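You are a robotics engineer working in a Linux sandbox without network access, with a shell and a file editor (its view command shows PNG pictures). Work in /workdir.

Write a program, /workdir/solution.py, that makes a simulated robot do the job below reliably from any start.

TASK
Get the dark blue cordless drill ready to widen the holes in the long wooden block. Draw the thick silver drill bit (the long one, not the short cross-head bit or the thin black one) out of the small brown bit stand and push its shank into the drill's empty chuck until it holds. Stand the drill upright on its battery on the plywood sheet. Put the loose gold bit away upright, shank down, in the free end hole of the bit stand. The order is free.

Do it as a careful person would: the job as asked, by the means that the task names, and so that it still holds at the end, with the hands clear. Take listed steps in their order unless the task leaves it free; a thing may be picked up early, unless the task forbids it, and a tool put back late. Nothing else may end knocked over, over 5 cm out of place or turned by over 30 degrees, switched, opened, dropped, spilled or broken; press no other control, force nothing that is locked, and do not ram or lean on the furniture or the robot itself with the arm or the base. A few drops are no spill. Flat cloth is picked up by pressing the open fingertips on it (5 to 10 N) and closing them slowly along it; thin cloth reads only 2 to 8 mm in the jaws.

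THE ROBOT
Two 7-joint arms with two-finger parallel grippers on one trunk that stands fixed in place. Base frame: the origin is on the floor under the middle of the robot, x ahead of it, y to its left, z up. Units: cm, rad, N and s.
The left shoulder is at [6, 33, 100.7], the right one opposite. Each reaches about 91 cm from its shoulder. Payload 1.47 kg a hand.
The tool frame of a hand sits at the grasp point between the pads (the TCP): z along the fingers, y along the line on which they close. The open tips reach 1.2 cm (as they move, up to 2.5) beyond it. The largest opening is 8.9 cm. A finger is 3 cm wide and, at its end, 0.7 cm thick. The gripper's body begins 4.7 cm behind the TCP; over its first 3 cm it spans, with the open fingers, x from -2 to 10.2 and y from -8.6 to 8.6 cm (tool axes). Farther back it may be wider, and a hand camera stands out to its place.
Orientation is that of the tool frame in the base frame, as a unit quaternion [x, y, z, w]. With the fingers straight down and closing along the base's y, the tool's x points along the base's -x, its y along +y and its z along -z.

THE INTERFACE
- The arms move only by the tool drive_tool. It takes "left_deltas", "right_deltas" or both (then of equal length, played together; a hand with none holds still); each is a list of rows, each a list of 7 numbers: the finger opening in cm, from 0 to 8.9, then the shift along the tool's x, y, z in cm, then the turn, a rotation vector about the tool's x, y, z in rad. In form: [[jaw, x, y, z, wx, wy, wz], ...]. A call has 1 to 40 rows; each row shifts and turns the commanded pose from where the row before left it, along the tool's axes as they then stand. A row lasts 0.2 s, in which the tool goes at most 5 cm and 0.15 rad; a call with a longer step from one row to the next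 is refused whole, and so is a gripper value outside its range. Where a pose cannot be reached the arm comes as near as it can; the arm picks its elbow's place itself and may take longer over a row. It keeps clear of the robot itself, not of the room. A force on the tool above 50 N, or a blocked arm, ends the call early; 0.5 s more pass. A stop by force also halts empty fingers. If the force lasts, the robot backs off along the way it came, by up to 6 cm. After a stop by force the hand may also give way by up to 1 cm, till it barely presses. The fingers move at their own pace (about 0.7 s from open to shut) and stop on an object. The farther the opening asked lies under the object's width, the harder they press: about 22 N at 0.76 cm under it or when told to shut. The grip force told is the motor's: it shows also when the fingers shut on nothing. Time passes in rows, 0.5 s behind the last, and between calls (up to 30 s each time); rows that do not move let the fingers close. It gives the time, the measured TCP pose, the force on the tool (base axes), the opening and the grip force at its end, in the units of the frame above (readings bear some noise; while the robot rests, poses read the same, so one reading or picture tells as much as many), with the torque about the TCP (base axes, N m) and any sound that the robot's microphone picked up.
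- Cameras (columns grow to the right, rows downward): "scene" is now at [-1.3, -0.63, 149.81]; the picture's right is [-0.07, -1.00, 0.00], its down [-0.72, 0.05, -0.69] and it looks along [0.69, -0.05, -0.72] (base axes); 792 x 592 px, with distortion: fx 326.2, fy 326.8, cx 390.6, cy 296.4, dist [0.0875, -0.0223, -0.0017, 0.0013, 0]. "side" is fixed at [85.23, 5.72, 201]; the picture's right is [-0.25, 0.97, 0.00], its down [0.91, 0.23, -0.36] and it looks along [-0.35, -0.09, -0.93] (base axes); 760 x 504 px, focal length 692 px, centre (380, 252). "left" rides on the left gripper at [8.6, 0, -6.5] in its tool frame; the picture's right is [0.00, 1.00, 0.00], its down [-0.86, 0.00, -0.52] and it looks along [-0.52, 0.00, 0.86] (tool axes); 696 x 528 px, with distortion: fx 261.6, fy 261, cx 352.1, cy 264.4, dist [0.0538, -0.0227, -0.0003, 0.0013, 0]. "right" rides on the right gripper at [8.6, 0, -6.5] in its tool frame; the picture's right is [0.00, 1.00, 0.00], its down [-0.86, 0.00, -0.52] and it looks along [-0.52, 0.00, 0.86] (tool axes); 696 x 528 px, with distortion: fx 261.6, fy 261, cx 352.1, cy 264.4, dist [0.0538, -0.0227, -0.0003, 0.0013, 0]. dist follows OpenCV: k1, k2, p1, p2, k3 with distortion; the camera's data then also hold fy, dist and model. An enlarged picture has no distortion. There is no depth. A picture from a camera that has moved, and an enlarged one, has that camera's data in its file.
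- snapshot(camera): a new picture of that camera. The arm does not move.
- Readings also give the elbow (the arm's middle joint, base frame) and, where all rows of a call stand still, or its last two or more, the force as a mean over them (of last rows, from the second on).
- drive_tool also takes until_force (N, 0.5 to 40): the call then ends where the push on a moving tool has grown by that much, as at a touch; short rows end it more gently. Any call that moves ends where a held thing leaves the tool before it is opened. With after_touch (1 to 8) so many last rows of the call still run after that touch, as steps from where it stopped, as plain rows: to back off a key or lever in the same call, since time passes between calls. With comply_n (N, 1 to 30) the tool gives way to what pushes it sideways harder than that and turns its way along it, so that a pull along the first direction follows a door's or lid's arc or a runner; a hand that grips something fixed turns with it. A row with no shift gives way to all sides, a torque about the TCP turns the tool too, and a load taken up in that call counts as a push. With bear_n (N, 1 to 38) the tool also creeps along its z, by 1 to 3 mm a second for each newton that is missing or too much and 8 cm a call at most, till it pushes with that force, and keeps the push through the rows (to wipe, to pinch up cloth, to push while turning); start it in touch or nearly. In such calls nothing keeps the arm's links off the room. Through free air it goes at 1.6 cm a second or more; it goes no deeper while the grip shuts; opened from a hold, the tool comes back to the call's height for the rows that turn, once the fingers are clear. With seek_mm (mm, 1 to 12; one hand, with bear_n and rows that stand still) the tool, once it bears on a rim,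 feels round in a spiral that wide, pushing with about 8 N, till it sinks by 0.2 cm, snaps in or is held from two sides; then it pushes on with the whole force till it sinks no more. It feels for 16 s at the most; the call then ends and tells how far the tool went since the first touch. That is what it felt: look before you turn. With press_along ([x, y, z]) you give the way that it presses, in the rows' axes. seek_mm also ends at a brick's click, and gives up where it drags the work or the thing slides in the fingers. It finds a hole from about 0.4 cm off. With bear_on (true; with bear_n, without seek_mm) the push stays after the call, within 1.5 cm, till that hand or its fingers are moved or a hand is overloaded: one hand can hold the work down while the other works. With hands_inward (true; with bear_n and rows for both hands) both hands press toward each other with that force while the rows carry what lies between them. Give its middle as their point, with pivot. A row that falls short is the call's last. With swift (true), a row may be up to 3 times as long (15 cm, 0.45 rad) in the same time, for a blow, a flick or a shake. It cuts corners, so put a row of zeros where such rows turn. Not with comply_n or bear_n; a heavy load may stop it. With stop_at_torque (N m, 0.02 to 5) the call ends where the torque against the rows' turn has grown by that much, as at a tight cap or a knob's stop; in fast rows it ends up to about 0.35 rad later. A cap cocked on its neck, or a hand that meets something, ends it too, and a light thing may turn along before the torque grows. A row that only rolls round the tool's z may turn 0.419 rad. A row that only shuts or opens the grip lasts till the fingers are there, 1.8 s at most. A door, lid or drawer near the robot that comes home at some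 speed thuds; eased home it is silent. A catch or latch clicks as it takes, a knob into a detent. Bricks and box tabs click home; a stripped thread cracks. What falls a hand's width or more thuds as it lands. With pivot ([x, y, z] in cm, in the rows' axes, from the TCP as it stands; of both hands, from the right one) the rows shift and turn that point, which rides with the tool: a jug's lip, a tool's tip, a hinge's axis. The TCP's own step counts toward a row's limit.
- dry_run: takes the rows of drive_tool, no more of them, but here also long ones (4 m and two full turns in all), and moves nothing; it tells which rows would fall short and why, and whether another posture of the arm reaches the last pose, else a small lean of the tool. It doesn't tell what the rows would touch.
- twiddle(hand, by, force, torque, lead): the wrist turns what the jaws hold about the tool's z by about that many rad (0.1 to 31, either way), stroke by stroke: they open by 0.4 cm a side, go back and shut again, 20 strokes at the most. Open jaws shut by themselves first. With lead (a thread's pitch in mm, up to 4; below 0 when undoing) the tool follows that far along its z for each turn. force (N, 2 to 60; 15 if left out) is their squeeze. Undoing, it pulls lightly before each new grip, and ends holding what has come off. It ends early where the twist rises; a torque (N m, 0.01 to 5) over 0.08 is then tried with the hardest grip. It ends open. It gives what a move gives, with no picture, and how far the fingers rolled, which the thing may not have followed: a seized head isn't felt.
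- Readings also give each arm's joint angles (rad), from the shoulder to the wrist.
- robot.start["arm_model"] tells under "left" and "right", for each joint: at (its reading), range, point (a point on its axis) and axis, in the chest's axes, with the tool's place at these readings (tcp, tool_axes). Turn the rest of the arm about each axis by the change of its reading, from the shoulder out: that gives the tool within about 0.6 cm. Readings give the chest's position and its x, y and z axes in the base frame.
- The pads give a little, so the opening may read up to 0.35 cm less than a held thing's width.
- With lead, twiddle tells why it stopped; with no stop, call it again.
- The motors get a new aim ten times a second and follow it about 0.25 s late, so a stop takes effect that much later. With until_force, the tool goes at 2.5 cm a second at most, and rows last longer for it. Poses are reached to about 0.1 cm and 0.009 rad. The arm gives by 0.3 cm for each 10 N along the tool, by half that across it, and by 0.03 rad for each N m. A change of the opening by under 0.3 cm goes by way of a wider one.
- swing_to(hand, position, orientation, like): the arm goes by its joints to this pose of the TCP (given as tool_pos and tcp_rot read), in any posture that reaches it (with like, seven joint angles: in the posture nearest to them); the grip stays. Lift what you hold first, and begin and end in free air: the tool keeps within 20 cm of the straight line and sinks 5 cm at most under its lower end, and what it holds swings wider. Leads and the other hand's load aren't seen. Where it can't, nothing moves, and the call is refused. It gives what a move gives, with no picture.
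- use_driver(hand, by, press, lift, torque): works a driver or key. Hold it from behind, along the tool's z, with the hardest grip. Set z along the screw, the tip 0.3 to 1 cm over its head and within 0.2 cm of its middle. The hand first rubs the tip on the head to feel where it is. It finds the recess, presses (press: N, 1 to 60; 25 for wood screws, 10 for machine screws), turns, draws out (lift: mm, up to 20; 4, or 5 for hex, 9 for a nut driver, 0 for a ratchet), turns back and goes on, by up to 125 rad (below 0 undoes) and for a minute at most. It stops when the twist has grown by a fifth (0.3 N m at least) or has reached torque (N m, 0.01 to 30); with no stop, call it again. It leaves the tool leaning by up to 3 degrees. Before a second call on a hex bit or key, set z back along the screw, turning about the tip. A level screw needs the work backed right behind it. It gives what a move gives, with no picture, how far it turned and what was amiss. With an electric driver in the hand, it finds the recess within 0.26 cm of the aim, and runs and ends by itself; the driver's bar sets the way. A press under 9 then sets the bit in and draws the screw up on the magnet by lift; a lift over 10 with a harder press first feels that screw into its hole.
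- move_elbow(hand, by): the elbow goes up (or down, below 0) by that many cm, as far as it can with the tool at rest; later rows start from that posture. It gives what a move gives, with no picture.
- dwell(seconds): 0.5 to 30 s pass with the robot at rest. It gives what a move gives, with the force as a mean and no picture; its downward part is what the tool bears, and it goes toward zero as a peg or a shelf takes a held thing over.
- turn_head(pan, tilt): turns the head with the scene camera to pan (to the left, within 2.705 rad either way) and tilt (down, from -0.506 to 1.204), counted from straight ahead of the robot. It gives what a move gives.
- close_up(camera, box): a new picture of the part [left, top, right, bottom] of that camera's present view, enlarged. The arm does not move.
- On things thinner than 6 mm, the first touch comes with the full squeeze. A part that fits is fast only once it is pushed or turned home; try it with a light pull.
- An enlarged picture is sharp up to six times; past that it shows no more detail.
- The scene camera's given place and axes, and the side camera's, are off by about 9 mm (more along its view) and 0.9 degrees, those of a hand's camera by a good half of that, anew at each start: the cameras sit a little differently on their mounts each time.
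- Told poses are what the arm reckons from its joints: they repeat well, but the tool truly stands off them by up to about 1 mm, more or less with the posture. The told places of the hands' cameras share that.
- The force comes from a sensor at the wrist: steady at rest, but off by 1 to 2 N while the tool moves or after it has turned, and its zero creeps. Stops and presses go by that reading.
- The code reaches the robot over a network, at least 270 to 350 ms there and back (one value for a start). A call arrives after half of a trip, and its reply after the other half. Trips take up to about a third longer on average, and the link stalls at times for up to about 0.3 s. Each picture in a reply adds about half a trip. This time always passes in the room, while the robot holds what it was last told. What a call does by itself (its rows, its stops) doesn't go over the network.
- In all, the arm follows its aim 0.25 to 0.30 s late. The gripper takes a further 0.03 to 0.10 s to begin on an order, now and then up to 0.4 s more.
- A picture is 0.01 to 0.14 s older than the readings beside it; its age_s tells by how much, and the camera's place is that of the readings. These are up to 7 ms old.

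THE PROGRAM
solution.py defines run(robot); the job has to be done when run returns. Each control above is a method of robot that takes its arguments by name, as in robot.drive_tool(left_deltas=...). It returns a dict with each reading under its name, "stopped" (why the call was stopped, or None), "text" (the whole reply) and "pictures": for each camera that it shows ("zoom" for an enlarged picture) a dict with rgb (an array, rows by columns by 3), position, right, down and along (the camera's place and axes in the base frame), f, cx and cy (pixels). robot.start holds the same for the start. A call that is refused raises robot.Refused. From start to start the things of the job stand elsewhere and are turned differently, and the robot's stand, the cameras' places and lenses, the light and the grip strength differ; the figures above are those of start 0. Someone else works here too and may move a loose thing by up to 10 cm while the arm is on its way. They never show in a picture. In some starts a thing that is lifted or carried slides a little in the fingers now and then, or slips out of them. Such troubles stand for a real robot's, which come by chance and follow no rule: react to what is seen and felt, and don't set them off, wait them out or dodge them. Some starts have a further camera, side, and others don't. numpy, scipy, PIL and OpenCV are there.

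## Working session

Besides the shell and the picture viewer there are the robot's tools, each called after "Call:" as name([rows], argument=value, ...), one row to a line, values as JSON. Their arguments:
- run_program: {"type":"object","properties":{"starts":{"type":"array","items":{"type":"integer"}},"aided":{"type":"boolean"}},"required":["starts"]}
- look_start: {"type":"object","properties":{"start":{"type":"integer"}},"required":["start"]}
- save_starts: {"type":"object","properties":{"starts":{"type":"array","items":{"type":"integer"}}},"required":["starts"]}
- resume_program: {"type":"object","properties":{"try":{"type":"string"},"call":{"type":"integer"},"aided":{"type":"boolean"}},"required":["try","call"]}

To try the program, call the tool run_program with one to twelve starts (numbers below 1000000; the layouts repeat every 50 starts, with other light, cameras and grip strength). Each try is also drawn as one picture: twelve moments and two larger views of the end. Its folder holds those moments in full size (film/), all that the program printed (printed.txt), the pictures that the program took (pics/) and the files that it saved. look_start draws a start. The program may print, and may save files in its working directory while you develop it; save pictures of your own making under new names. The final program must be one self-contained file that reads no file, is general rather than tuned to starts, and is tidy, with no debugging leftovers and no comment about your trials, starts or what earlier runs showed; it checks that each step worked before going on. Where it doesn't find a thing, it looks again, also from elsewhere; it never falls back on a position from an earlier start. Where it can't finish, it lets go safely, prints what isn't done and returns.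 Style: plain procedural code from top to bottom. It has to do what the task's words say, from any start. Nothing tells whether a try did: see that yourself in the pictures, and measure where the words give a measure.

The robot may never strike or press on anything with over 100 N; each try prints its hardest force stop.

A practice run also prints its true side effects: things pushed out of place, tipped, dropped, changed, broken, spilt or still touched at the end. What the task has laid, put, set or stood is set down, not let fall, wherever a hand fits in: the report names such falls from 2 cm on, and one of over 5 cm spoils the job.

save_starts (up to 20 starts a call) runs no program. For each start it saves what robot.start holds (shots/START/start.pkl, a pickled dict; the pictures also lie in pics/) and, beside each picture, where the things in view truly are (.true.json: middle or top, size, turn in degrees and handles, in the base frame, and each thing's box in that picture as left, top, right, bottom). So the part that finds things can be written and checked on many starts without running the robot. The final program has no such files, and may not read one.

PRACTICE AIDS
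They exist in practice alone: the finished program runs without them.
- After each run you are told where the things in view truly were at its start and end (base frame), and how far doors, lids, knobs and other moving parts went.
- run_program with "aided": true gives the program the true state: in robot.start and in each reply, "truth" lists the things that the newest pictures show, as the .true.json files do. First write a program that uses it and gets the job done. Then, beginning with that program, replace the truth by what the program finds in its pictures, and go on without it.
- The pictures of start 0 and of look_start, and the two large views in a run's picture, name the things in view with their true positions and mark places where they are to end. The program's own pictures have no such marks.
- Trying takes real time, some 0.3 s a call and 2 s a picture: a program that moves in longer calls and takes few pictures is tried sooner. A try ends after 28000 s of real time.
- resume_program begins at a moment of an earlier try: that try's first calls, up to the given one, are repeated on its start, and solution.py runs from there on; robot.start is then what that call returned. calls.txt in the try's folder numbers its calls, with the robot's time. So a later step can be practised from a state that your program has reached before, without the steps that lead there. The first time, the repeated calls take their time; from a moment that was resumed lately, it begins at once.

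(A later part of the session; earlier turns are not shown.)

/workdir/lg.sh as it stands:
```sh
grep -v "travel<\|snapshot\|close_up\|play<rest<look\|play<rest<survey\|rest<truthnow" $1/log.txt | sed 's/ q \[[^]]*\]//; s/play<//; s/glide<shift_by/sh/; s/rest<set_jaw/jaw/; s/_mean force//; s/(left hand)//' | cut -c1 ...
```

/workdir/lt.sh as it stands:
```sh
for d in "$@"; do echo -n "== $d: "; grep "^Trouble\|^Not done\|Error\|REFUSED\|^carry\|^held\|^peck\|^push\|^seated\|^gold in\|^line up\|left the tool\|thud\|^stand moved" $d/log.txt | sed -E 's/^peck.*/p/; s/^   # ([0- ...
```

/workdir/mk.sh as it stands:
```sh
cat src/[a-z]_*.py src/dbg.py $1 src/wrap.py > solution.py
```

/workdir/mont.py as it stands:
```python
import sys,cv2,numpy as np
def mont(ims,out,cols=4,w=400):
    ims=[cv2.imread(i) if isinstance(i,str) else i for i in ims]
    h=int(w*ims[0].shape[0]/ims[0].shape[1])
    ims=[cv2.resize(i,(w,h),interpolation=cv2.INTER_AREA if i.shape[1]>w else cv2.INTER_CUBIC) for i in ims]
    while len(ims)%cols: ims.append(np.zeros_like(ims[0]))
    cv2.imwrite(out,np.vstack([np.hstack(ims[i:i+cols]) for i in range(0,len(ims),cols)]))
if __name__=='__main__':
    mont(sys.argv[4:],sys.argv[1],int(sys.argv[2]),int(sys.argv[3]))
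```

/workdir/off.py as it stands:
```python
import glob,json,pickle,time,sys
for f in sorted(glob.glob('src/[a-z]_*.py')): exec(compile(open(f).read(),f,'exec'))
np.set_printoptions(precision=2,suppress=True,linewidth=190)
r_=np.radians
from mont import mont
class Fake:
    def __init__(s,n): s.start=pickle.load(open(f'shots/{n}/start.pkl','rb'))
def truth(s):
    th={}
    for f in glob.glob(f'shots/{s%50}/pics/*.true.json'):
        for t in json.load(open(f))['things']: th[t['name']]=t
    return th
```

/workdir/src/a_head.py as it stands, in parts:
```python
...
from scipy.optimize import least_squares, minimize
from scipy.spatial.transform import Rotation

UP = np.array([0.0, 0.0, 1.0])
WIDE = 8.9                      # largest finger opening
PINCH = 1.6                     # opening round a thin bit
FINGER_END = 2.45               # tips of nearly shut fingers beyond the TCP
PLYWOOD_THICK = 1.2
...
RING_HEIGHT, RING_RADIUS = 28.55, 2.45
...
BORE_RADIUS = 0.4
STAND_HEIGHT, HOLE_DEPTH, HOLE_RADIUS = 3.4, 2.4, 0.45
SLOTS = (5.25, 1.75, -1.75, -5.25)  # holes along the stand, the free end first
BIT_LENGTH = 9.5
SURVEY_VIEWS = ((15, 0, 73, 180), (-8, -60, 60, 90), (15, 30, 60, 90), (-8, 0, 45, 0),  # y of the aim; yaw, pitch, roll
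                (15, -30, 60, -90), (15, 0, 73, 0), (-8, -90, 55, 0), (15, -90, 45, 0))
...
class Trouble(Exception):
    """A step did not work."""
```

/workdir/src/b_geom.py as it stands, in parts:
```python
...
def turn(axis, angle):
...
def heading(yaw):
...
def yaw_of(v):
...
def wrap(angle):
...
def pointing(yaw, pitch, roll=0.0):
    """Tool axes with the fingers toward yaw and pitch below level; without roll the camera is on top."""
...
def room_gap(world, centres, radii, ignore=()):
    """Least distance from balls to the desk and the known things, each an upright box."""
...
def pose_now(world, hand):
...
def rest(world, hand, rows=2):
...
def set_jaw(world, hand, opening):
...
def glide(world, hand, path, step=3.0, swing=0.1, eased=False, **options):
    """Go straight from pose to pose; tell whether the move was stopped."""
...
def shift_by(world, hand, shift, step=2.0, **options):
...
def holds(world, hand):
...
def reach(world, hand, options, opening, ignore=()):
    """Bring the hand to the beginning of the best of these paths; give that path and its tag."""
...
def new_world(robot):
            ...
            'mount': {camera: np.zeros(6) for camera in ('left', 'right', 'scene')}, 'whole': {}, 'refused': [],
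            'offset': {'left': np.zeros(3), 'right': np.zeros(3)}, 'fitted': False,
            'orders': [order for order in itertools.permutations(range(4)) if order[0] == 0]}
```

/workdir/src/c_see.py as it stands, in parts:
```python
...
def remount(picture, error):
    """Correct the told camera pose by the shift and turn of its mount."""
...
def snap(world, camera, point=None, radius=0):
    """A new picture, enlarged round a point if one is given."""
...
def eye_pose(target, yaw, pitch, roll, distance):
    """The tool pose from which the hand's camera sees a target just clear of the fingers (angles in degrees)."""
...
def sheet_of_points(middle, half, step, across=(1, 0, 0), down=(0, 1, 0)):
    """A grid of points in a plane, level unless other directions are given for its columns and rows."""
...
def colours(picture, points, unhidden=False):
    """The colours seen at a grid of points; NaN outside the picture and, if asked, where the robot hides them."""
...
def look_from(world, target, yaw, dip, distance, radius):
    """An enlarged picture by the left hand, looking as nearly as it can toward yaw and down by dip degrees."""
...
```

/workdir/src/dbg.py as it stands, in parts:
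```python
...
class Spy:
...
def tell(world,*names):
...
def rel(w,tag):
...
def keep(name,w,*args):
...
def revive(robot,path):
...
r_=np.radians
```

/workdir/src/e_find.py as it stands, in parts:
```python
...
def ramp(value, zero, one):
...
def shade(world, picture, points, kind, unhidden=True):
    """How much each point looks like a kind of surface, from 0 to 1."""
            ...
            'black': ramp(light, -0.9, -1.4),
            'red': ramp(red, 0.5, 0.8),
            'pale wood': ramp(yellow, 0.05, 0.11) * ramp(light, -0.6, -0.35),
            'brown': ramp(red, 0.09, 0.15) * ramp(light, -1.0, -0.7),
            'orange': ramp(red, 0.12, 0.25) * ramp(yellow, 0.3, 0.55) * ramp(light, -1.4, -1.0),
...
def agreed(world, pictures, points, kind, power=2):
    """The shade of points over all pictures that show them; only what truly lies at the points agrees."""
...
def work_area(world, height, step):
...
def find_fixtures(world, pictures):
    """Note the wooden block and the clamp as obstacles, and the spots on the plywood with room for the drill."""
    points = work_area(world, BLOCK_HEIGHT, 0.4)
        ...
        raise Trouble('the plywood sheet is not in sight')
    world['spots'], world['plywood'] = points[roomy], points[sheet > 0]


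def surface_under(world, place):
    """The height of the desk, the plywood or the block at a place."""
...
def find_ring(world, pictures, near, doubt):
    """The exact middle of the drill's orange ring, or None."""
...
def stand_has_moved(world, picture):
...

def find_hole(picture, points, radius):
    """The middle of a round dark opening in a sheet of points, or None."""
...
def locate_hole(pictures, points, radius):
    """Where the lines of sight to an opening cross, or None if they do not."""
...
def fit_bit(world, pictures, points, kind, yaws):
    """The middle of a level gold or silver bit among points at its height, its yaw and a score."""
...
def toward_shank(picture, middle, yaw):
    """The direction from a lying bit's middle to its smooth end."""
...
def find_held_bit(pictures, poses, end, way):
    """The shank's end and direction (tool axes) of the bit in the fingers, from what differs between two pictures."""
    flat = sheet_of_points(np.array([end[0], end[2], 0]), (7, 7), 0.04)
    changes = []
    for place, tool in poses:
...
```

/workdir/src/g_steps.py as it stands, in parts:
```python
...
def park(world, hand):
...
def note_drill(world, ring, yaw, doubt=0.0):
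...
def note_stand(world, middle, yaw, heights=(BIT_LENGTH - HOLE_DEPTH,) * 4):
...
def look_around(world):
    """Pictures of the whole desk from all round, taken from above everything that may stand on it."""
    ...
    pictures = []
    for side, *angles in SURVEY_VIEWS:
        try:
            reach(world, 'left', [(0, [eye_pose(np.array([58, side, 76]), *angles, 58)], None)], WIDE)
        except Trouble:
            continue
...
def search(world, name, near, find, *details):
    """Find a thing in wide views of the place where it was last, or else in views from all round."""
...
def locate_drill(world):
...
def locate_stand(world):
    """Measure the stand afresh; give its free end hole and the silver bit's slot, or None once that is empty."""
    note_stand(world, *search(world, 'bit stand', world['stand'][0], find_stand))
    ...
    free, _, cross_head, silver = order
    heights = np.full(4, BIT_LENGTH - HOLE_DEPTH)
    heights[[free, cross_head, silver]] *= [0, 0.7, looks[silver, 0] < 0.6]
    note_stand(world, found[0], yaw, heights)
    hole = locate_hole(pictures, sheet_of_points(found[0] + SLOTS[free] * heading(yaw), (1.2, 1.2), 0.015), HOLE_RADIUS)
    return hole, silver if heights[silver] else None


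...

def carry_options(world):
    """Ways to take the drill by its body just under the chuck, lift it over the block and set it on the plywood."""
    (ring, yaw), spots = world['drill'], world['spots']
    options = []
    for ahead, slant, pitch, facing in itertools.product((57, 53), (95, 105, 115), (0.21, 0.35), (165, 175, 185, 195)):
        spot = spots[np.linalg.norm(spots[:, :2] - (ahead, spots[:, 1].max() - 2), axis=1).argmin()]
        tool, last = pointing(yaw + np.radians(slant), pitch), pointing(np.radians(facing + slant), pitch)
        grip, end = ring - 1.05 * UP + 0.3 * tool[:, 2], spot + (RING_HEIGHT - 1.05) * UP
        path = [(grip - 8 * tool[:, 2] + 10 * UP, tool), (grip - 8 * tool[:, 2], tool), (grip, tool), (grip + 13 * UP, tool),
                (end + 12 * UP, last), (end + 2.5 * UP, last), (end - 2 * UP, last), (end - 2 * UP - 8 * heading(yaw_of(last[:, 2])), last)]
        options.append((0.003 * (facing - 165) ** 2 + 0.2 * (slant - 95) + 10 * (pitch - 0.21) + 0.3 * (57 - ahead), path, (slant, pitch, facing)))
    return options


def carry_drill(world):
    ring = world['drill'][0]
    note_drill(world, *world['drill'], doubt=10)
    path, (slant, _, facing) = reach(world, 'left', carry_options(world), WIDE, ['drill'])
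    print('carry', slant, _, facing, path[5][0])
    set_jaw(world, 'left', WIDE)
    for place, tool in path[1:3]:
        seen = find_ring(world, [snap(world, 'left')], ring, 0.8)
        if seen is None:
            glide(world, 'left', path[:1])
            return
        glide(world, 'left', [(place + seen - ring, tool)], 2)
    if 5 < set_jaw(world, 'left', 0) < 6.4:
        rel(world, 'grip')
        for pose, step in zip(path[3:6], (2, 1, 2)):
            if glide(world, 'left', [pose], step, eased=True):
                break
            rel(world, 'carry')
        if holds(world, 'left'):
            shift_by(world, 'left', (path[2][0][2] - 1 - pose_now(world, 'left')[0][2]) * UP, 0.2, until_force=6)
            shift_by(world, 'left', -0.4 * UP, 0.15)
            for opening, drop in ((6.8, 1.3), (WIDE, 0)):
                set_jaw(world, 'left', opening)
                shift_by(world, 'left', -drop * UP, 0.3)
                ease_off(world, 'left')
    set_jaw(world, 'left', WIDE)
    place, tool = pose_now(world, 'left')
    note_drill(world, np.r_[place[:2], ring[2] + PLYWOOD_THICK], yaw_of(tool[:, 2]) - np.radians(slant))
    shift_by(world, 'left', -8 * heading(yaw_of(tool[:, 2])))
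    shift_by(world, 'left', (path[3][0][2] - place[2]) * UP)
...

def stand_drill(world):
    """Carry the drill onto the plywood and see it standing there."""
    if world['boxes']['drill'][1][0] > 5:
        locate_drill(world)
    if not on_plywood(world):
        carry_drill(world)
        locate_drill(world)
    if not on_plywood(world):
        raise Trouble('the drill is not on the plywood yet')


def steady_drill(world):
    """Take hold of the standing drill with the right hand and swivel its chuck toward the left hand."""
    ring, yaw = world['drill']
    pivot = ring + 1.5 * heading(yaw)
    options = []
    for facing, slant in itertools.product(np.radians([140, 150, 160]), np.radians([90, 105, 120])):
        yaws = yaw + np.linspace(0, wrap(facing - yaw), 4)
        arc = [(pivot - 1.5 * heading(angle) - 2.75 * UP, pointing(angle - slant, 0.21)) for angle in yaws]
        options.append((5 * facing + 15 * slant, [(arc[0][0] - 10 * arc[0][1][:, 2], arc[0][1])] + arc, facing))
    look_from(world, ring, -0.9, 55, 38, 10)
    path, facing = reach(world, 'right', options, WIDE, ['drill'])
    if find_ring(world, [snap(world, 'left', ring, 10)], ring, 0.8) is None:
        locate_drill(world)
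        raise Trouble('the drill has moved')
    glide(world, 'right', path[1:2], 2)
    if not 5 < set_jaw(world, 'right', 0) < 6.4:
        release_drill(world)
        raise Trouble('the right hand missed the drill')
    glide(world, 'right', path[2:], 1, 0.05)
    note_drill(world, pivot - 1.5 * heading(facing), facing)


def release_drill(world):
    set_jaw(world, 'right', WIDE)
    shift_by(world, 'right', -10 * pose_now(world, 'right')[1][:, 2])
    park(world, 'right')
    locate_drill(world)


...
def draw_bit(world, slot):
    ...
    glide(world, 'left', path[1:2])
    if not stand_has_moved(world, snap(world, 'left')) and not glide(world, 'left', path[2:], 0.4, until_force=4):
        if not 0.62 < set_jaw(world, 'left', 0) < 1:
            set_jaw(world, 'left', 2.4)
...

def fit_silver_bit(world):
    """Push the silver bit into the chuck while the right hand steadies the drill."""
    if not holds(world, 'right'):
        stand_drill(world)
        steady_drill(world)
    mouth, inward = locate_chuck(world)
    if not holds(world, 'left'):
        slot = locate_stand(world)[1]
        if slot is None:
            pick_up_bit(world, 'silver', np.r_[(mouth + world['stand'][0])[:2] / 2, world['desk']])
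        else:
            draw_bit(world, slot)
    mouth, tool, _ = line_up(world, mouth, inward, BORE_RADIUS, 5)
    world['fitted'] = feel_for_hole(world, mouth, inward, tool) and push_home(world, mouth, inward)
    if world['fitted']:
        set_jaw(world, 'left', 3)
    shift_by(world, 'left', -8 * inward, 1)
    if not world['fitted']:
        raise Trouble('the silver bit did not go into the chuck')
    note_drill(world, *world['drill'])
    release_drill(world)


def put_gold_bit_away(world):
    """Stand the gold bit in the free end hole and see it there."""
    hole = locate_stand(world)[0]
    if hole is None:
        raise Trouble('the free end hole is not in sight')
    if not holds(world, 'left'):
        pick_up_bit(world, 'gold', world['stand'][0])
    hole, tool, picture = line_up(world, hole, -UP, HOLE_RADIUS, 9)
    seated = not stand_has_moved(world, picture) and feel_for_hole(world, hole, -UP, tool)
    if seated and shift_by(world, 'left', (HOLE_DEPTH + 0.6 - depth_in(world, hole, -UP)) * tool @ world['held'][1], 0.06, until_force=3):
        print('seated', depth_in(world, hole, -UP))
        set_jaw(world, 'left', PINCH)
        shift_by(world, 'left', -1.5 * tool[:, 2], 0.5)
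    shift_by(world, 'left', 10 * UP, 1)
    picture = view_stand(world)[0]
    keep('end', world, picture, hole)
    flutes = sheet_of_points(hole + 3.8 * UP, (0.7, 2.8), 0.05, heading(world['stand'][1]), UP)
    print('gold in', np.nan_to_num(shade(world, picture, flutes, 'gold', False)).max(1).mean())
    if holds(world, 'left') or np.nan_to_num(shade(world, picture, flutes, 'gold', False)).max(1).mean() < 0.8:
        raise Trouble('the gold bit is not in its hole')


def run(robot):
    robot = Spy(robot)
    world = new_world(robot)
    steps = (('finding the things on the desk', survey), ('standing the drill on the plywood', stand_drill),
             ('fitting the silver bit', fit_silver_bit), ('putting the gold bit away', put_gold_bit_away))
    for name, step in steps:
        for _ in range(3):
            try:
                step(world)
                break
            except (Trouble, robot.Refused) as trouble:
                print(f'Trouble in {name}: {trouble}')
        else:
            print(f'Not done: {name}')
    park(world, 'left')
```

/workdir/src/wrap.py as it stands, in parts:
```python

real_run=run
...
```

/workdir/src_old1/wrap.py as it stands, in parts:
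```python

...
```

```bash
cd /workdir && sh lg.sh runs/022_start33 230 | grep -n "pick_up\|Trouble\|travel\|^bit\|^ends" | sed -n 1,40p; grep -n "left the tool" runs/022_start33/log.txt | cut -c1-400; sh lg.sh runs/022_start5 200 | grep -n "pick_up\|Trouble" | sed -n 1,40p;
```

```text
93:bit [49.54 15.3  75.5 ] 180.0 0.7896139
94:bit [49.36 15.3  76.7 ] 180.0 0.43406424
95:bit [ 50.08 -37.26  85.6 ] 0.0 0.45089173
96:bit [49.72 15.18 75.5 ] 180.0 0.898555
97:ends [np.float32(0.0123804035), np.float32(0.19613205)]
98:   # 171 jaw<pick_up_bit l t 351.8 [48.22, 15.21, 90.67] F [-0.2, -0.7, -0.2] op 1.57 0.1  {'': [-0.34, -0.57, -0.36]}
99:bit [49.66 15.18 75.5 ] 180.0 0.92464936
100:   # 173 glide<pick_up_bit<put_gold_bit_away l t 359.2 [52.09, 15.14, 78.62] F [-0.1, 0.1, 0.2] op 1.57 0.1  
101:   # 174 sh<pick_up_bit l t 362.6 [52.14, 15.09, 77.55] F [0.0, 0.0, 0.6] op 1.57 0.1 in row 13 : TOUCH 
102:   # 175 sh<pick_up_bit l t 364.0 [52.16, 15.08, 77.54] F [-1.9, 0.6, 4.8] op 1.57 0.0  
103:   # 176 jaw<pick_up_bit l t 365.9 [52.18, 15.1, 77.51] F [0.2, 0.7, 3.9] op 0.59 27.3  {'': [-0.16, 0.69, 4.1]}
104:   # 177 glide<pick_up_bit<put_gold_bit_away l t 371.1 [52.08, 15.15, 88.57] F [0.3, 0.1, 0.1] op 0.0 21.7  {'heard': 'thud'}
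105:Trouble in putting the gold bit away: the gold bit did not stay in the fingers
106:Trouble in putting the gold bit away: the left arm was stopped on its way
118:bit [48.28 16.92 75.5 ] 195.0 0.7824186
119:bit [48.28 16.92 76.7 ] 195.0 0.49256772
120:bit [ 42.88 -37.26  85.6 ] 0.0 0.45197147
121:bit [48.58 16.98 75.5 ] 195.0 0.91939306
122:ends [np.float32(0.024518805), np.float32(0.20167555)]
123:   # 208 jaw<pick_up_bit l t 425.9 [47.12, 16.6, 90.65] F [0.2, -0.2, 0.1] op 1.6 0.0  {'': [0.05, -0.09, 0.2]}
124:bit [48.58 16.98 75.5 ] 195.0 0.9077924
125:   # 210 glide<pick_up_bit<put_gold_bit_away l t 433.4 [50.99, 17.54, 78.56] F [0.0, 0.0, 0.2] op 1.6 0.1  
126:   # 211 sh<pick_up_bit l t 436.8 [51.01, 17.53, 77.56] F [0.1, 0.2, 0.1] op 1.6 0.0 in row 13 : TOUCH 
127:   # 212 sh<pick_up_bit l t 438.2 [51.02, 17.53, 77.56] F [-1.4, -0.8, 3.9] op 1.6 0.0  
128:   # 213 jaw<pick_up_bit l t 439.9 [51.04, 17.6, 77.51] F [0.1, 1.4, 3.5] op 0.56 26.8  {'': [-0.6, 1.22, 3.8]}
129:   # 214 glide<pick_up_bit<put_gold_bit_away l t 445.1 [51.03, 17.55, 88.5] F [0.0, 0.1, -0.1] op 0.56 27.0  
237:   # 178 travel<reach<look_from<search l t 372.4 [52.14, 15.21, 88.65] F [-0.1, 0.6, 1.2] op 0.0 21.8 q [ 0.7  0.2 -0.4  2.1  0.1  0.9  0.3] (left hand): the held thing left the tool 
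98:   # 172 jaw<pick_up_bit l t 366.4 [48.15, 14.97, 90.47] F [0.0, -0.4, -0.8] op 1.61 0.1  {'': [0.14, -0.42, -0.77]}
100:   # 174 glide<pick_up_bit<put_gold_bit_away l t 374.3 [52.12, 15.08, 78.42] F [0.2, -0.1, 0.1] op 1.61 0.0  
101:   # 175 sh<pick_up_bit l t 377.4 [52.15, 15.08, 77.54] F [-0.4, 0.0, 0.4] op 1.61 0.0 in row 11 : TOUCH 
102:   # 176 sh<pick_up_bit l t 378.9 [52.16, 15.07, 77.54] F [-1.8, 1.0, 4.5] op 1.61 0.2  
103:   # 177 jaw<pick_up_bit l t 380.7 [52.2, 15.02, 77.43] F [0.2, -0.1, 2.9] op 0.0 21.7  {'': [-0.25, 0.24, 3.23]}
104:   # 178 glide<pick_up_bit<put_gold_bit_away l t 386.0 [52.12, 15.1, 88.34] F [-0.2, 0.1, 0.1] op 0.0 22.0  
105:Trouble in putting the gold bit away: the gold bit did not stay in the fingers
122:   # 210 jaw<pick_up_bit l t 445.8 [49.58, 23.56, 90.45] F [0.1, 0.1, -0.1] op 1.61 0.1  {'': [-0.1, 0.11, -0.08]}
124:   # 212 glide<pick_up_bit<put_gold_bit_away l t 453.6 [53.34, 22.19, 78.37] F [-0.1, 0.0, -0.3] op 1.61 0.0  
125:   # 213 sh<pick_up_bit l t 456.7 [53.26, 22.2, 77.54] F [-0.1, 0.0, 0.4] op 1.61 0.0 in row 11 : TOUCH 
126:   # 214 sh<pick_up_bit l t 458.2 [53.28, 22.2, 77.53] F [-1.9, 0.2, 4.6] op 1.61 0.0  
127:   # 215 jaw<pick_up_bit l t 460.1 [53.33, 22.22, 77.48] F [-0.5, 1.4, 3.9] op 0.56 25.9  {'': [-0.86, 1.1, 4.02]}
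128:   # 216 glide<pick_up_bit<put_gold_bit_away l t 465.3 [53.29, 22.14, 88.22] F [0.1, 0.2, -0.2] op 0.56 26.3  
```

```bash
cd /workdir && cat > x10.py <<'E'
def run(robot):
    w,a=revive(robot,'022_start5/k05_lying.pkl')
    p=snap(w,'left'); cv2.imwrite('before_shut.png',p['rgb'][...,::-1])
    rest(w,'left',1); tell(w,'gold')
E
ls runs/022_start5/*.pkl; sed -n 172,180p runs/022_start5/calls.txt | cut -c1-120; sh mk.sh x10.py
```

```text
runs/022_start5/k01_chuck.pkl
runs/022_start5/k02_stand.pkl
runs/022_start5/k03_held.pkl
runs/022_start5/k04_stand.pkl
runs/022_start5/k05_lying.pkl
runs/022_start5/k06_stand.pkl
runs/022_start5/k07_lying.pkl
runs/022_start5/k08_held.pkl
runs/022_start5/k09_end.pkl
172 366.4 s drive_tool
173 366.8 s close_up
174 374.3 s drive_tool
175 377.4 s drive_tool
176 378.9 s drive_tool
177 380.7 s drive_tool
178 386.0 s drive_tool
179 388.1 s swing_to
180 389.6 s swing_to
```

Call:
resume_program(try="022_start5", call=176, aided=true)

```text
start 5: the program ran to its end; ended at 384 s after 5 calls; force stops 0; side effects: none; picture: runs/023_start5/film.png
truly, at the start (base frame, cm): drill chuck middle [60.0, 26.0, 106.2], turned to -0.0 degrees (shut 0.0, open 360.0); cordless angle drill middle [60.0, 28.1, 94.4], turned -90.0 degrees; plywood sheet top [57.0, -27.0, 76.2], turned 90.0 degrees; gold drill bit middle [49.8, 15.0, 75.3], turned 90.0 degrees; first bit stand hole top [59.9, 15.2, 76.0], turned 108.0 degrees; drill direction switch middle [60.5, 28.9, 96.2], slid to 0.5 (shut -0.5, open 0.5); drill trigger middle [60.0, 27.6, 92.9], slid to -0.0 (shut 0.0, open 0.7)
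truly, at the end (base frame, cm): drill chuck middle [54.0, -24.9, 107.4], turned to -3.0 degrees (shut 0.0, open 360.0); cordless angle drill middle [55.6, -26.2, 95.6], turned 140.0 degrees; plywood sheet top [57.0, -27.0, 76.2], turned 90.0 degrees; gold drill bit middle [51.1, 23.0, 75.3], turned -110.0 degrees; first bit stand hole top [59.9, 15.2, 76.0], turned 108.0 degrees; thin black drill bit middle [61.0, 11.9, 80.7], turned 108.0 degrees; bit stand middle [61.5, 10.2, 76.7], turned -162.0 degrees; cross-head driver bit middle [63.1, 5.2, 79.5], turned 108.0 degrees; bar clamp middle [37.4, 0.5, 68.1], turned 152.0 degrees; masking tape strip middle [75.2, 10.9, 75.0], turned 170.0 degrees; sliding clamp jaw middle [34.7, 1.9, 67.6], slid to 4.17 (shut 0.0, open 13.5); wooden block middle [50.7, -9.2, 80.6], turned 90.0 degrees; masking tape strip middle [76.2, 20.7, 75.0], turned 172.0 degrees; clamp pump lever middle [29.4, 4.8, 63.6], turned to -0.0 degrees (shut 0.0, open 19.0); masking tape strip middle [84.7, 14.6, 75.0], turned 83.0 degrees; thick silver drill bit middle [50.7, -22.1, 107.4], turned 50.0 degrees
truly, parts that move: drill chuck turns from 0 (shut) to 360 (open) degrees: -0 at the start, -3.1 to -0 on the way, -3 at the end; drill direction switch slides from -5 (shut) to 5 (open) mm: 5 at the start, 5 to 5 on the way, 5 at the end; drill trigger slides from 0 (shut) to 7 (open) mm: -0 at the start, -0 to -0 on the way, -0 at the end; escape key slides from 0 (shut) to 4 (open) mm: -0 at the start, -0 to -0 on the way, -0 at the end; f-one key slides from 0 (shut) to 4 (open) mm: -0 at the start, -0 to -0 on the way, -0 at the end; zoom key slides from 0 (shut) to 2 (open) mm: -0 at the start, -0 to -0 on the way, -0 at the end; f-two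 key slides from 0 (shut) to 4 (open) mm: -0 at the start, -0 to -0 on the way, -0 at the end; accent key slides from 0 (shut) to 4 (open) mm: -0 at the start, -0 to -0 on the way, -0 at the end
```

```bash
cd /workdir && cat > t9.py <<'E'
exec(open('off.py').read())
import io,contextlib
ims=[]
for s in (0,5,13,21,27,34):
    w=pickle.load(open(f'v/w{s}.pkl','rb'))
    if isinstance(w,tuple): w,pics=w
    print(type(w),list(w)[:30] if s==0 else '')
    pts=work_area(w,0,0.3)
    im=np.nanmedian([colours(p,pts,True) for p in pics[:-1]],0)
    ims.append(np.ascontiguousarray(np.uint8(np.nan_to_num(im))[::-1,:,::-1]))
mont(ims,'pics/tops.png',6,250)
E
python3 t9.py 2>&1 | grep -v Warn
```

```text
<class 'dict'> ['read', 'model', 'jaw', 'boxes', 'desk', 'mount', 'refused', 'standing', 'grey', 'spots', 'drill', 'stand']
Traceback (most recent call last):
  File "/workdir/t9.py", line 9, in <module>
    im=np.nanmedian([colours(p,pts,True) for p in pics[:-1]],0)
                                                  ^^^^
NameError: name 'pics' is not defined
```

View /workdir/pics/tops.png

```text
The path /workdir/pics/tops.png does not exist. Please provide a valid path.
```

```bash
cd /workdir && cat > t9.py <<'E'
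exec(open('off.py').read())
ims=[]
for s in (0,5,13,21,27,34):
    w=pickle.load(open(f'v/w{s}.pkl','rb')); sv=pickle.load(open(f'v/sv{s}.pkl','rb'))
    pics=[x for x in sv if isinstance(x,list)][0] if isinstance(sv,tuple) else sv
    if s==0: print(type(sv),len(sv),[type(x) for x in sv])
    for p in pics: remount(p,w['mount'][p['camera']])
    pts=work_area(w,0,0.3)
    im=np.nanmedian([colours(p,pts,True) for p in pics[:-1]],0)
    ims.append(np.ascontiguousarray(np.uint8(np.nan_to_num(im))[::-1,:,::-1]))
mont(ims,'pics/tops.png',6,250)
E
python3 t9.py 2>&1 | grep -v Warn
```

```text
<class 'tuple'> 5 [<class 'dict'>, <class 'list'>, <class 'list'>, <class 'list'>, <class 'list'>]
```

View /workdir/pics/tops.png

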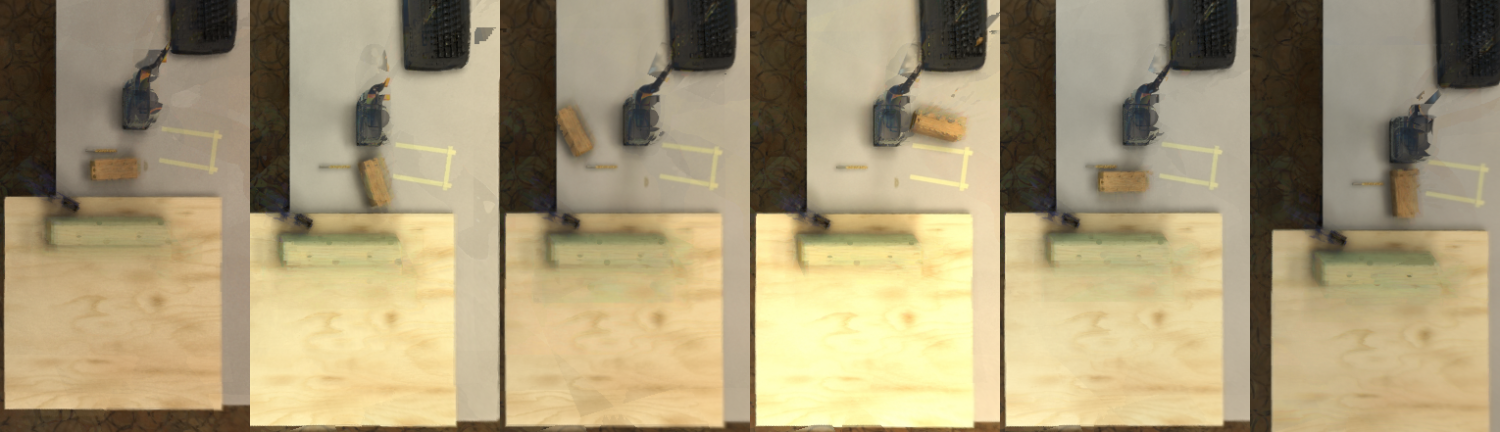

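```bash
cd /workdir && ls runs/022_start21/*.pkl; sh lt.sh runs/022_start21; grep "^peck\|^held\|^was\|^line up" runs/022_start21/log.txt | cut -c1-120; cat > t9.py <<'E'
exec(open('off.py').read())
ims=[]
for f in sorted(glob.glob('runs/022_start21/*held.pkl')):
    w,a=pickle.load(open(f,'rb')); ims+=[np.ascontiguousarray(p['rgb'][...,::-1]) for p in a[0]]
mont(ims,'pics/h21.png',4,380)
E
python3 t9.py
```

```text
runs/022_start21/k01_chuck.pkl
runs/022_start21/k02_stand.pkl
runs/022_start21/k03_held.pkl
runs/022_start21/k04_stand.pkl
runs/022_start21/k05_lying.pkl
runs/022_start21/k06_held.pkl
runs/022_start21/k07_end.pkl
== runs/022_start21: carry 95 0.21 195 [ 57. -27. 106.12];stand moved? 0.04 0.16;REF;line up 0 [ 0.63 -0.77 -0.07] 0.60;held [-1.82 0. 7.4 ] 105.0 0.95;p;p;p;p;p;p;p;p;p;push 14 2.39 True;line up 0 [0.77 0.64 0. ] 0.30;held [-6.75 0. 7.26] 139.0 0.58;stand moved? 0.0 1.0;p;seated 2.36;gold in 1.0;
line up 0 [ 0.63 -0.77 -0.07] 0.6041507146910448
held [-1.82  0.    7.4 ] 105.0 0.9560297 [-0.17  0.7   0.7 ]
was [-1.9   0.    7.53] [-0.26 -0.    0.97]
peck [-0.05  0.04 -0.09] 0.72
peck [-0.03 -0.04 -0.1 ] 0.72
peck [ 0.05  0.06 -0.08] 0.72
peck [ 0.14 -0.1  -0.05] 0.72
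peck [-0.02 -0.05 -0.09] 0.72
peck [ 0.09 -0.04 -0.05] 0.72
peck [-0.05  0.18 -0.1 ] 0.72
peck [ 0.16  0.05 -0.04] 0.72
peck [-0.39 -0.15  1.1 ] 0.72
line up 0 [0.77 0.64 0.  ] 0.309041507610988
held [-6.75  0.    7.26] 139.0 0.5870049 [-0.51  0.34  0.79]
was [-7.33  0.    2.15] [-1.  0.  0.]
peck [-1.11 -0.03  0.01] 0.56
```

View /workdir/pics/h21.png

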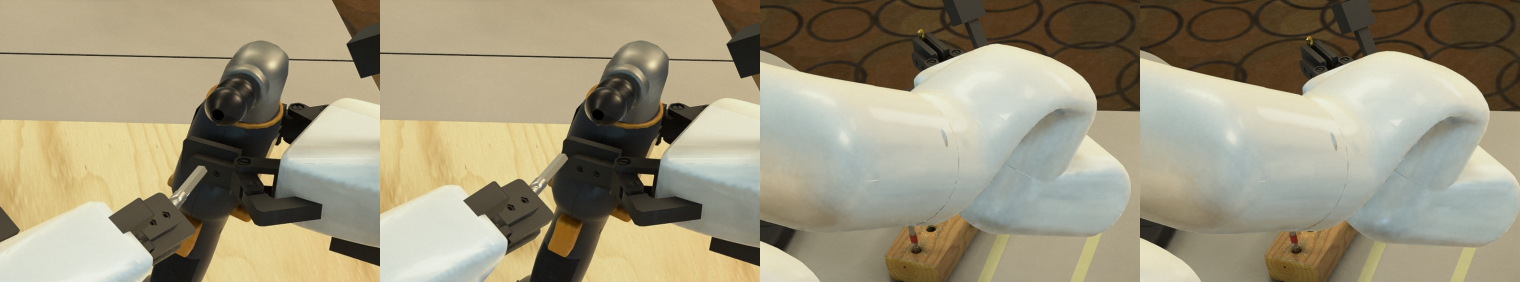

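```bash
cd /workdir && rm -rf src_old2 && cp -r src src_old2 && python3 - <<'E'
import re
def sub(f,a,b,n=1):
    s=open(f).read(); assert s.count(a)>=1,(f,a); assert n!=1 or s.count(a)==1,(f,a,s.count(a)); open(f,'w').write(s.replace(a,b))
def fn(f,name,new):
    s=open(f).read(); m=re.search(r'^def '+name+r'\(.*?(?=^\n\n(?:def |# ---)|\Z)',s,re.S|re.M); assert m,name
    open(f,'w').write(s[:m.start()]+new.strip('\n')+'\n'+s[m.end():])
open('ed.py','w').write('''import re
def sub(f,a,b):
    s=open(f).read(); assert s.count(a)==1,(f,a,s.count(a)); open(f,'w').write(s.replace(a,b))
def fn(f,name,new):
    s=open(f).read(); m=re.search(r'^def '+name+r'\\(.*?(?=^\\n\\n(?:def |# ---)|\\Z)',s,re.S|re.M); assert m,name
    open(f,'w').write(s[:m.start()]+new.strip('\\n')+'\\n'+s[m.end():])
A,B,C,D,E,G=('src/'+n+'.py' for n in ('a_head','b_geom','c_see','d_cal','e_find','g_steps'))
''')
E
cat > e1.py <<'EOF'
exec(open('ed.py').read())
sub(A,"from scipy.spatial.transform","from scipy.spatial import KDTree\nfrom scipy.spatial.transform")
sub(B,"'fitted': False,","'fitted': False, 'failures': 0, 'decoys': [],")
sub(E,"""            'red': ramp(red, 0.5, 0.8),
""","""            'red': ramp(red, 0.5, 0.8),
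            'desk': ramp(abs(yellow), 0.2, 0.1) * ramp(light, -0.7, -0.4),
""")
sub(E,"""    world['spots'], world['plywood'] = points[roomy], points[sheet > 0]
""","""    world['spots'], world['plywood'] = points[roomy], KDTree(points[sheet > 0, :2])
    points = work_area(world, 0, 1)
    world['bare'] = np.vstack([points[ndimage.binary_erosion(agreed(world, pictures, points, 'desk') > 0.4, iterations=9)], world['spots']])
""")
sub(E,'''as obstacles, and the spots on the plywood with room for the drill."""''','''as obstacles, and the spots with room to set the drill or a bit down."""''')
fn(E,'surface_under','''
def surface_under(world, points):
    """The height of the desk, the plywood or the block under points."""
    top, half, yaw = world['boxes']['block']
    on_block = (abs((points - top) @ turn(UP, yaw))[..., :2] < half).all(-1)
    return np.where(on_block, top[2], world['desk'] + PLYWOOD_THICK * (world['plywood'].query(points[..., :2])[0] < 0.8))
''')
sub(E,"""    flat = sheet_of_points(np.array([end[0], end[2], 0]), (7, 7), 0.04)
""","""    if np.isnan(colours(pictures[-1], (poses[-1][0] + poses[-1][1] @ end)[None, None], True)).any():
        print('held bit hidden')
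        return None
    flat = sheet_of_points(np.array([end[0], end[2], 0]), (7, 7), 0.04)
""")
sub(G,"""    for side, *angles in SURVEY_VIEWS:
        try:
            reach(world, 'left', [(0, [eye_pose(np.array([58, side, 76]), *angles, 58)], None)], WIDE)""",
"""    for side, *angles in SURVEY_VIEWS:
        aim = np.array([58, side + (0, 6, -6)[world['failures'] % 3], 76])
        try:
            reach(world, 'left', [(0, [eye_pose(aim, *angles, 58)], None)], WIDE)""")
sub(G,"def carry_options(world):",'''def grip_drill(world, hand, path):
    """Close in on the drill as long as it is seen in its place and nothing is touched; tell whether it is gripped."""
    ring = world['drill'][0]
    set_jaw(world, hand, WIDE)
    for place, tool in path[1:]:
        seen = find_ring(world, [snap(world, 'left', ring, 10)], ring, 0.8)
        if seen is None or glide(world, hand, [(place + seen - ring, tool)], 0.5, until_force=4):
            break
    else:
        if 5 < set_jaw(world, hand, 0) < 6.4:
            return True
        set_jaw(world, hand, WIDE)
    place, tool = pose_now(world, hand)
    glide(world, hand, [(np.r_[path[0][0][:2], place[2]], tool), path[0]], 1)
    return False


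def carry_options(world):''')
fn(G,'carry_options','''
def carry_options(world):
    """Ways to take the drill by its body just under the chuck, lift it over the block and set it on the plywood."""
    (ring, yaw), spots = world['drill'], world['spots']
    options = []
    for ahead, slant, pitch, facing in itertools.product((57, 53), (95, 105, 115), (0.21, 0.35), (165, 175, 185, 195)):
        spot = spots[np.linalg.norm(spots[:, :2] - (ahead, spots[:, 1].max() - 2), axis=1).argmin()]
        tool, last = pointing(yaw + np.radians(slant), pitch), pointing(np.radians(facing + slant), pitch)
        grip, end = ring - 1.05 * UP + 0.3 * tool[:, 2], spot + (RING_HEIGHT - 1.05) * UP
        path = [(grip - back * tool[:, 2] + rise * UP, tool) for back, rise in ((8, 10), (8, 0), (4, 0), (0, 0), (0, 13))]
        path += [(end - back * heading(yaw_of(last[:, 2])) + rise * UP, last) for back, rise in ((0, 12), (0, 2.5), (0, -2), (8, -2))]
        options.append((0.003 * (facing - 165) ** 2 + 0.2 * (slant - 95) + 10 * (pitch - 0.21) + 0.3 * (57 - ahead), path, slant))
    return options
''')
fn(G,'carry_drill','''
def carry_drill(world):
    """Lift the drill over to the plywood, lower it till it stands and let go without brushing it."""
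    ring = world['drill'][0]
    note_drill(world, *world['drill'], doubt=10)
    path, slant = reach(world, 'left', carry_options(world), WIDE, ['drill'])
    print('carry', slant, path[6][0])
    if not grip_drill(world, 'left', path[:4]):
        return
    rel(world, 'grip')
    for pose, step in zip(path[4:7], (2, 1, 2)):
        if glide(world, 'left', [pose], step, eased=True):
            rest(world, 'left', 5)
            break
        rel(world, 'carry')
    if holds(world, 'left'):
        shift_by(world, 'left', (path[-1][0][2] - pose_now(world, 'left')[0][2]) * UP, 0.2, until_force=6)
        shift_by(world, 'left', -0.4 * UP, 0.15)
        for opening, drop in ((6.8, 1.3), (WIDE, 0)):
            set_jaw(world, 'left', opening)
            shift_by(world, 'left', -drop * UP, 0.3)
            ease_off(world, 'left')
    set_jaw(world, 'left', WIDE)
    place, tool = pose_now(world, 'left')
    note_drill(world, np.r_[place[:2], ring[2] + PLYWOOD_THICK], yaw_of(tool[:, 2]) - np.radians(slant))
    shift_by(world, 'left', -8 * heading(yaw_of(tool[:, 2])))
    shift_by(world, 'left', (path[4][0][2] - place[2]) * UP)
    rel(world, 'free')
''')
fn(G,'stand_drill','''
def stand_drill(world):
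    """Carry the drill onto the plywood and see it standing there."""
    if not on_plywood(world):
        carry_drill(world)
    locate_drill(world)
    if not on_plywood(world):
        raise Trouble('the drill is not on the plywood yet')
''')
fn(G,'steady_drill','''
def steady_drill(world):
    """Take hold of the standing drill with the right hand and swivel its chuck toward the left hand."""
    ring, yaw = world['drill']
    pivot = ring + 1.5 * heading(yaw)
    options = []
    for facing, slant in itertools.product(np.radians([140, 150, 160]), np.radians([90, 105, 120])):
        yaws = yaw + np.linspace(0, wrap(facing - yaw), 4)
        arc = [(pivot - 1.5 * heading(angle) - 2.75 * UP, pointing(angle - slant, 0.21)) for angle in yaws]
        grip, tool = arc[0]
        options.append((5 * facing + 15 * slant, [(grip - back * tool[:, 2], tool) for back in (10, 4)] + arc, facing))
    look_from(world, ring, -0.9, 55, 38, 10)
    path, facing = reach(world, 'right', options, WIDE, ['drill'])
    if not grip_drill(world, 'right', path[:3]):
        park(world, 'right')
        locate_drill(world)
        raise Trouble('the right hand did not get hold of the drill')
    glide(world, 'right', path[3:], 1, 0.05)
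    note_drill(world, pivot - 1.5 * heading(facing), facing)
''')
fn(G,'release_drill','''
def release_drill(world):
    set_jaw(world, 'right', WIDE)
    shift_by(world, 'right', -10 * pose_now(world, 'right')[1][:, 2])
    park(world, 'right')
''')
sub(G,"""    if not stand_has_moved(world, snap(world, 'left')) and not glide(world, 'left', path[2:], 0.4, until_force=4):
""","""    clear = not stand_has_moved(world, snap(world, 'left')) and not glide(world, 'left', path[2:], 0.4, until_force=4)
    if clear and not stand_has_moved(world, snap(world, 'left')):
""")
fn(G,'pick_up_bit','''
def lay_bit_down(world):
    """Lay the held bit on a bare spot with room all round it, as flat as the hand allows."""
    end, way = world['held']
    room = room_gap(world, world['bare'][:, None] + 9 * UP, np.zeros(1))
    spot = world['bare'][np.argmax(5 * np.minimum(room, 12) - np.linalg.norm(world['bare'][:, :2] - (55, 25), axis=1))]
    options = []
    for yaw, pitch in itertools.product(np.radians(np.arange(0, 360, 30)), np.radians(np.arange(20, 161, 5))):
        tool = pointing(yaw, pitch)
        ends = np.array([end, end - BIT_LENGTH * way]) @ tool.T
        down = spot - np.r_[ends[:, :2].mean(0), ends[:, 2].min() - 0.35]
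        options.append((20 * abs(tool[2] @ way), [(down + rise * UP, tool) for rise in (11, 5, -0.5)], None))
    path, _ = reach(world, 'left', options, PINCH)
    glide(world, 'left', path[1:2], 0.5, until_force=4)
    glide(world, 'left', path[2:], 0.15, until_force=3)
    set_jaw(world, 'left', PINCH)
    glide(world, 'left', path[:1], 2)


def pinch_bit(world, kind, near):
    """Pinch a lying bit with the fingertips flat on the surface; tell whether that could be done by its flutes."""
    middle, yaw = search(world, f'{kind} bit', near, find_lying_bit, kind)
    picture = look_from(world, middle, yaw_of(middle - [6, 33, 0]), 85, 25, 8)
    keep('lying', world, picture, middle, yaw)
    points, yaws = sheet_of_points(middle, (8, 8), 0.06), yaw + np.radians(np.arange(-6, 6.1, 1.5))
    middle, yaw, score = fit_bit(world, [picture], points, kind, yaws)
    way = toward_shank(picture, middle, yaw)
    if score < 0.5 or way is None:
        world['decoys'].append(middle)
        raise Trouble(f'the {kind} bit is not where it seemed to be')
    options = []
    for back, roll in itertools.product((2.5, 3.3, 1.6, 5, 0, -1, -2, -3, -4, -5), (np.pi, 0)):
        tool, grip = pointing(yaw_of(way), np.pi / 2, roll), middle - back * way + (FINGER_END - 0.3) * UP
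        ready = 1 < back < 4 and (roll > 0 or kind == 'silver')
        cost = abs(back - 2.5) if ready else 0.2 * abs(back) + 4 / (1 + world['failures'])
        options.append((cost, [(grip + 13 * UP + 4 * way, tool)] + [(grip + rise * UP, tool) for rise in (11, 1, 0)], ready))
    path, ready = reach(world, 'left', options, PINCH)
    print('pinch', ready, (middle - path[-1][0]) @ way)
    set_jaw(world, 'left', PINCH)
    seen, _, score = fit_bit(world, [snap(world, 'left', middle, 8)], points, kind, yaws)
    if score < 0.5 or np.linalg.norm(seen - middle) > 0.8:
        raise Trouble(f'the {kind} bit has moved')
    path = [(place + seen - middle, tool) for place, tool in path]
    if not glide(world, 'left', path[1:3], 0.5, until_force=4):
        shift_by(world, 'left', -2.6 * UP, 0.1, until_force=3)
        shift_by(world, 'left', -0.25 * UP, 0.1)
        set_jaw(world, 'left', 0)
        place, tool = pose_now(world, 'left')
        along = np.array([np.sign(way @ tool[:, 0]), 0, 0])
        world['held'] = (((seen - place) @ way + BIT_LENGTH / 2) * along + (FINGER_END - 0.3) * UP, along)
    glide(world, 'left', path[1:2], 1, eased=True)
    if not holds(world, 'left'):
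        raise Trouble(f'the {kind} bit is not in the fingers')
    return ready


def pick_up_bit(world, kind, near):
    """Take a lying bit by its flutes; one that lies too near other things is first moved into the open."""
    if not pinch_bit(world, kind, near):
        lay_bit_down(world)
        if not pinch_bit(world, kind, np.r_[pose_now(world, 'left')[0][:2], world['desk']]):
            lay_bit_down(world)
            raise Trouble(f'the {kind} bit cannot be taken by its flutes')
''')
fn(G,'fit_silver_bit','''
def fit_silver_bit(world):
    """Push the silver bit into the chuck while the right hand steadies the drill."""
    if not holds(world, 'right'):
        if not on_plywood(world):
            stand_drill(world)
        steady_drill(world)
    mouth, inward = locate_chuck(world)
    if not holds(world, 'left'):
        slot = locate_stand(world)[1]
        if slot is None:
            pick_up_bit(world, 'silver', np.r_[(mouth + world['stand'][0])[:2] / 2, world['desk']])
        else:
            draw_bit(world, slot)
    mouth, tool, _ = line_up(world, mouth, inward, BORE_RADIUS, 5)
    world['fitted'] = feel_for_hole(world, mouth, inward, tool) and push_home(world, mouth, inward)
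    if world['fitted']:
        set_jaw(world, 'left', 3)
    shift_by(world, 'left', -8 * inward, 1)
    note_drill(world, *world['drill'])
    if not world['fitted']:
        raise Trouble('the silver bit did not go into the chuck')
''')
fn(G,'put_gold_bit_away','''
def put_gold_bit_away(world):
    """Stand the gold bit in the free end hole and see it there."""
    if holds(world, 'left'):
        lay_bit_down(world)
    hole, _, stowed = locate_stand(world)
    if stowed:
        return
    if hole is None:
        raise Trouble('the free end hole is not in sight')
    pick_up_bit(world, 'gold', world['stand'][0])
    hole, tool, picture = line_up(world, hole, -UP, HOLE_RADIUS, 9)
    if not stand_has_moved(world, picture) and feel_for_hole(world, hole, -UP, tool):
        bottom = shift_by(world, 'left', (HOLE_DEPTH + 0.6 - depth_in(world, hole, -UP)) * tool @ world['held'][1], 0.06, until_force=3)
        print('seated', bottom, depth_in(world, hole, -UP))
        if bottom and depth_in(world, hole, -UP) > 1.5 or not holds(world, 'left'):
            set_jaw(world, 'left', PINCH)
            shift_by(world, 'left', -1.5 * tool[:, 2], 0.5)
    shift_by(world, 'left', 10 * UP, 1)
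    if holds(world, 'left') or not locate_stand(world)[2]:
        raise Trouble('the gold bit is not in its hole')


# ---------------------------------------------------------------- the job

def free_hands(world):
    """Leave whatever the hands still hold standing or lying safely."""
    if holds(world, 'right'):
        release_drill(world)
    if holds(world, 'left'):
        lay_bit_down(world)


def withdraw(world):
    free_hands(world)
    park(world, 'left')


def attempt(world, step, name, tries=8):
    """Repeat a step till it works; tell whether it did."""
    for failures in range(tries):
        world['failures'] = failures
        try:
            if world['jaw']['left'] == 0 and not holds(world, 'left'):
                set_jaw(world, 'left', PINCH)
            step(world)
            return True
        except (Trouble, world['robot'].Refused) as trouble:
            print(f'Trouble in {name}: {trouble}')
    print(f'Not done: {name}')
    return False
''')
fn(G,'run','''
def run(robot):
    robot = Spy(robot)
    world = new_world(robot)
    if not attempt(world, survey, 'finding the things on the desk', 3):
        print('Not done: standing the drill on the plywood, fitting the silver bit and putting the gold bit away')
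        return
    if attempt(world, stand_drill, 'standing the drill on the plywood', 5):
        attempt(world, fit_silver_bit, 'fitting the silver bit')
        attempt(world, free_hands, 'letting go of the drill', 3)
        attempt(world, stand_drill, 'leaving the drill upright on the plywood', 3)
    else:
        print('Not done: fitting the silver bit')
    attempt(world, put_gold_bit_away, 'putting the gold bit away')
    attempt(world, withdraw, 'moving the hands clear', 3)
''')
sub(G,'''give its free end hole and the silver bit's slot, or None once that is empty."""''','''give its free end hole, the silver bit's slot (None once empty) and whether the gold bit is in."""''')
sub(G,"""    heights = np.full(4, BIT_LENGTH - HOLE_DEPTH)
    heights[[free, cross_head, silver]] *= [0, 0.7, looks[silver, 0] < 0.6]
    note_stand(world, found[0], yaw, heights)
    hole = locate_hole(pictures, sheet_of_points(found[0] + SLOTS[free] * heading(yaw), (1.2, 1.2), 0.015), HOLE_RADIUS)
    return hole, silver if heights[silver] else None
""","""    near = found[0] + SLOTS[free] * heading(yaw)
    hole = locate_hole(pictures, sheet_of_points(near, (1.2, 1.2), 0.015), HOLE_RADIUS)
    stowed = gold_stands_in(world, pictures, near, yaw) and looks[free, 0] < 0.6
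    heights = np.full(4, BIT_LENGTH - HOLE_DEPTH)
    heights[[free, cross_head, silver]] *= [stowed, 0.7, looks[silver, 0] < 0.6]
    note_stand(world, found[0], yaw, heights)
    return hole, silver if heights[silver] else None, stowed
""")
sub(E,"def find_hole(",'''def gold_stands_in(world, pictures, hole, yaw):
    """Whether golden flutes rise over a hole of the stand."""
    flutes = sheet_of_points(hole + 3.8 * UP, (0.7, 2.8), 0.05, heading(yaw), UP)
    print('gold in', np.nan_to_num(shade(world, pictures[0], flutes, 'gold', False)).max(1).mean())
    return np.nan_to_num(shade(world, pictures[0], flutes, 'gold', False)).max(1).mean() > 0.8


def find_hole(''')
EOF
python3 e1.py && cat > x10.py <<'E'
def run(robot):
    w,a=revive(robot,'022_start27/k04_stand.pkl')
    w.update(failures=0,decoys=[],plywood=KDTree(w['plywood'][:,:2]))
    pics=look_around(w); bx=dict(w['boxes']); find_fixtures(w,pics); w['boxes']=bx; print('bare',len(w['bare']))
    attempt(w, put_gold_bit_away, 'gold', 3)
    attempt(w, withdraw, 'clear', 3)
E
grep -n "release_drill" runs/022_start27/log.txt | tail -3 | cut -c1-100; sed -n 168,176p runs/022_start27/calls.txt; sh mk.sh x10.py
```

```text
182:   # 138 play<rest<set_jaw<release_drill r t 296.9 [56.25, -27.6, 102.04] F [0.7, 0.3, 0.1] op 8
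183:   # 139 play<glide<shift_by<release_drill r t 298.7 [49.91, -34.98, 104.1] F [0.7, 0.2, 0.1] op
184:   # 140 travel<reach<park<release_drill r t 300.8 [29.98, -52.03, 118.03] F [0.5, 0.2, 0.0] op 
168 351.2 s swing_to
169 352.3 s drive_tool
170 352.6 s close_up
171 355.1 s swing_to
172 356.3 s drive_tool
173 356.5 s close_up
174 359.0 s swing_to
175 360.1 s drive_tool
176 360.3 s close_up
```

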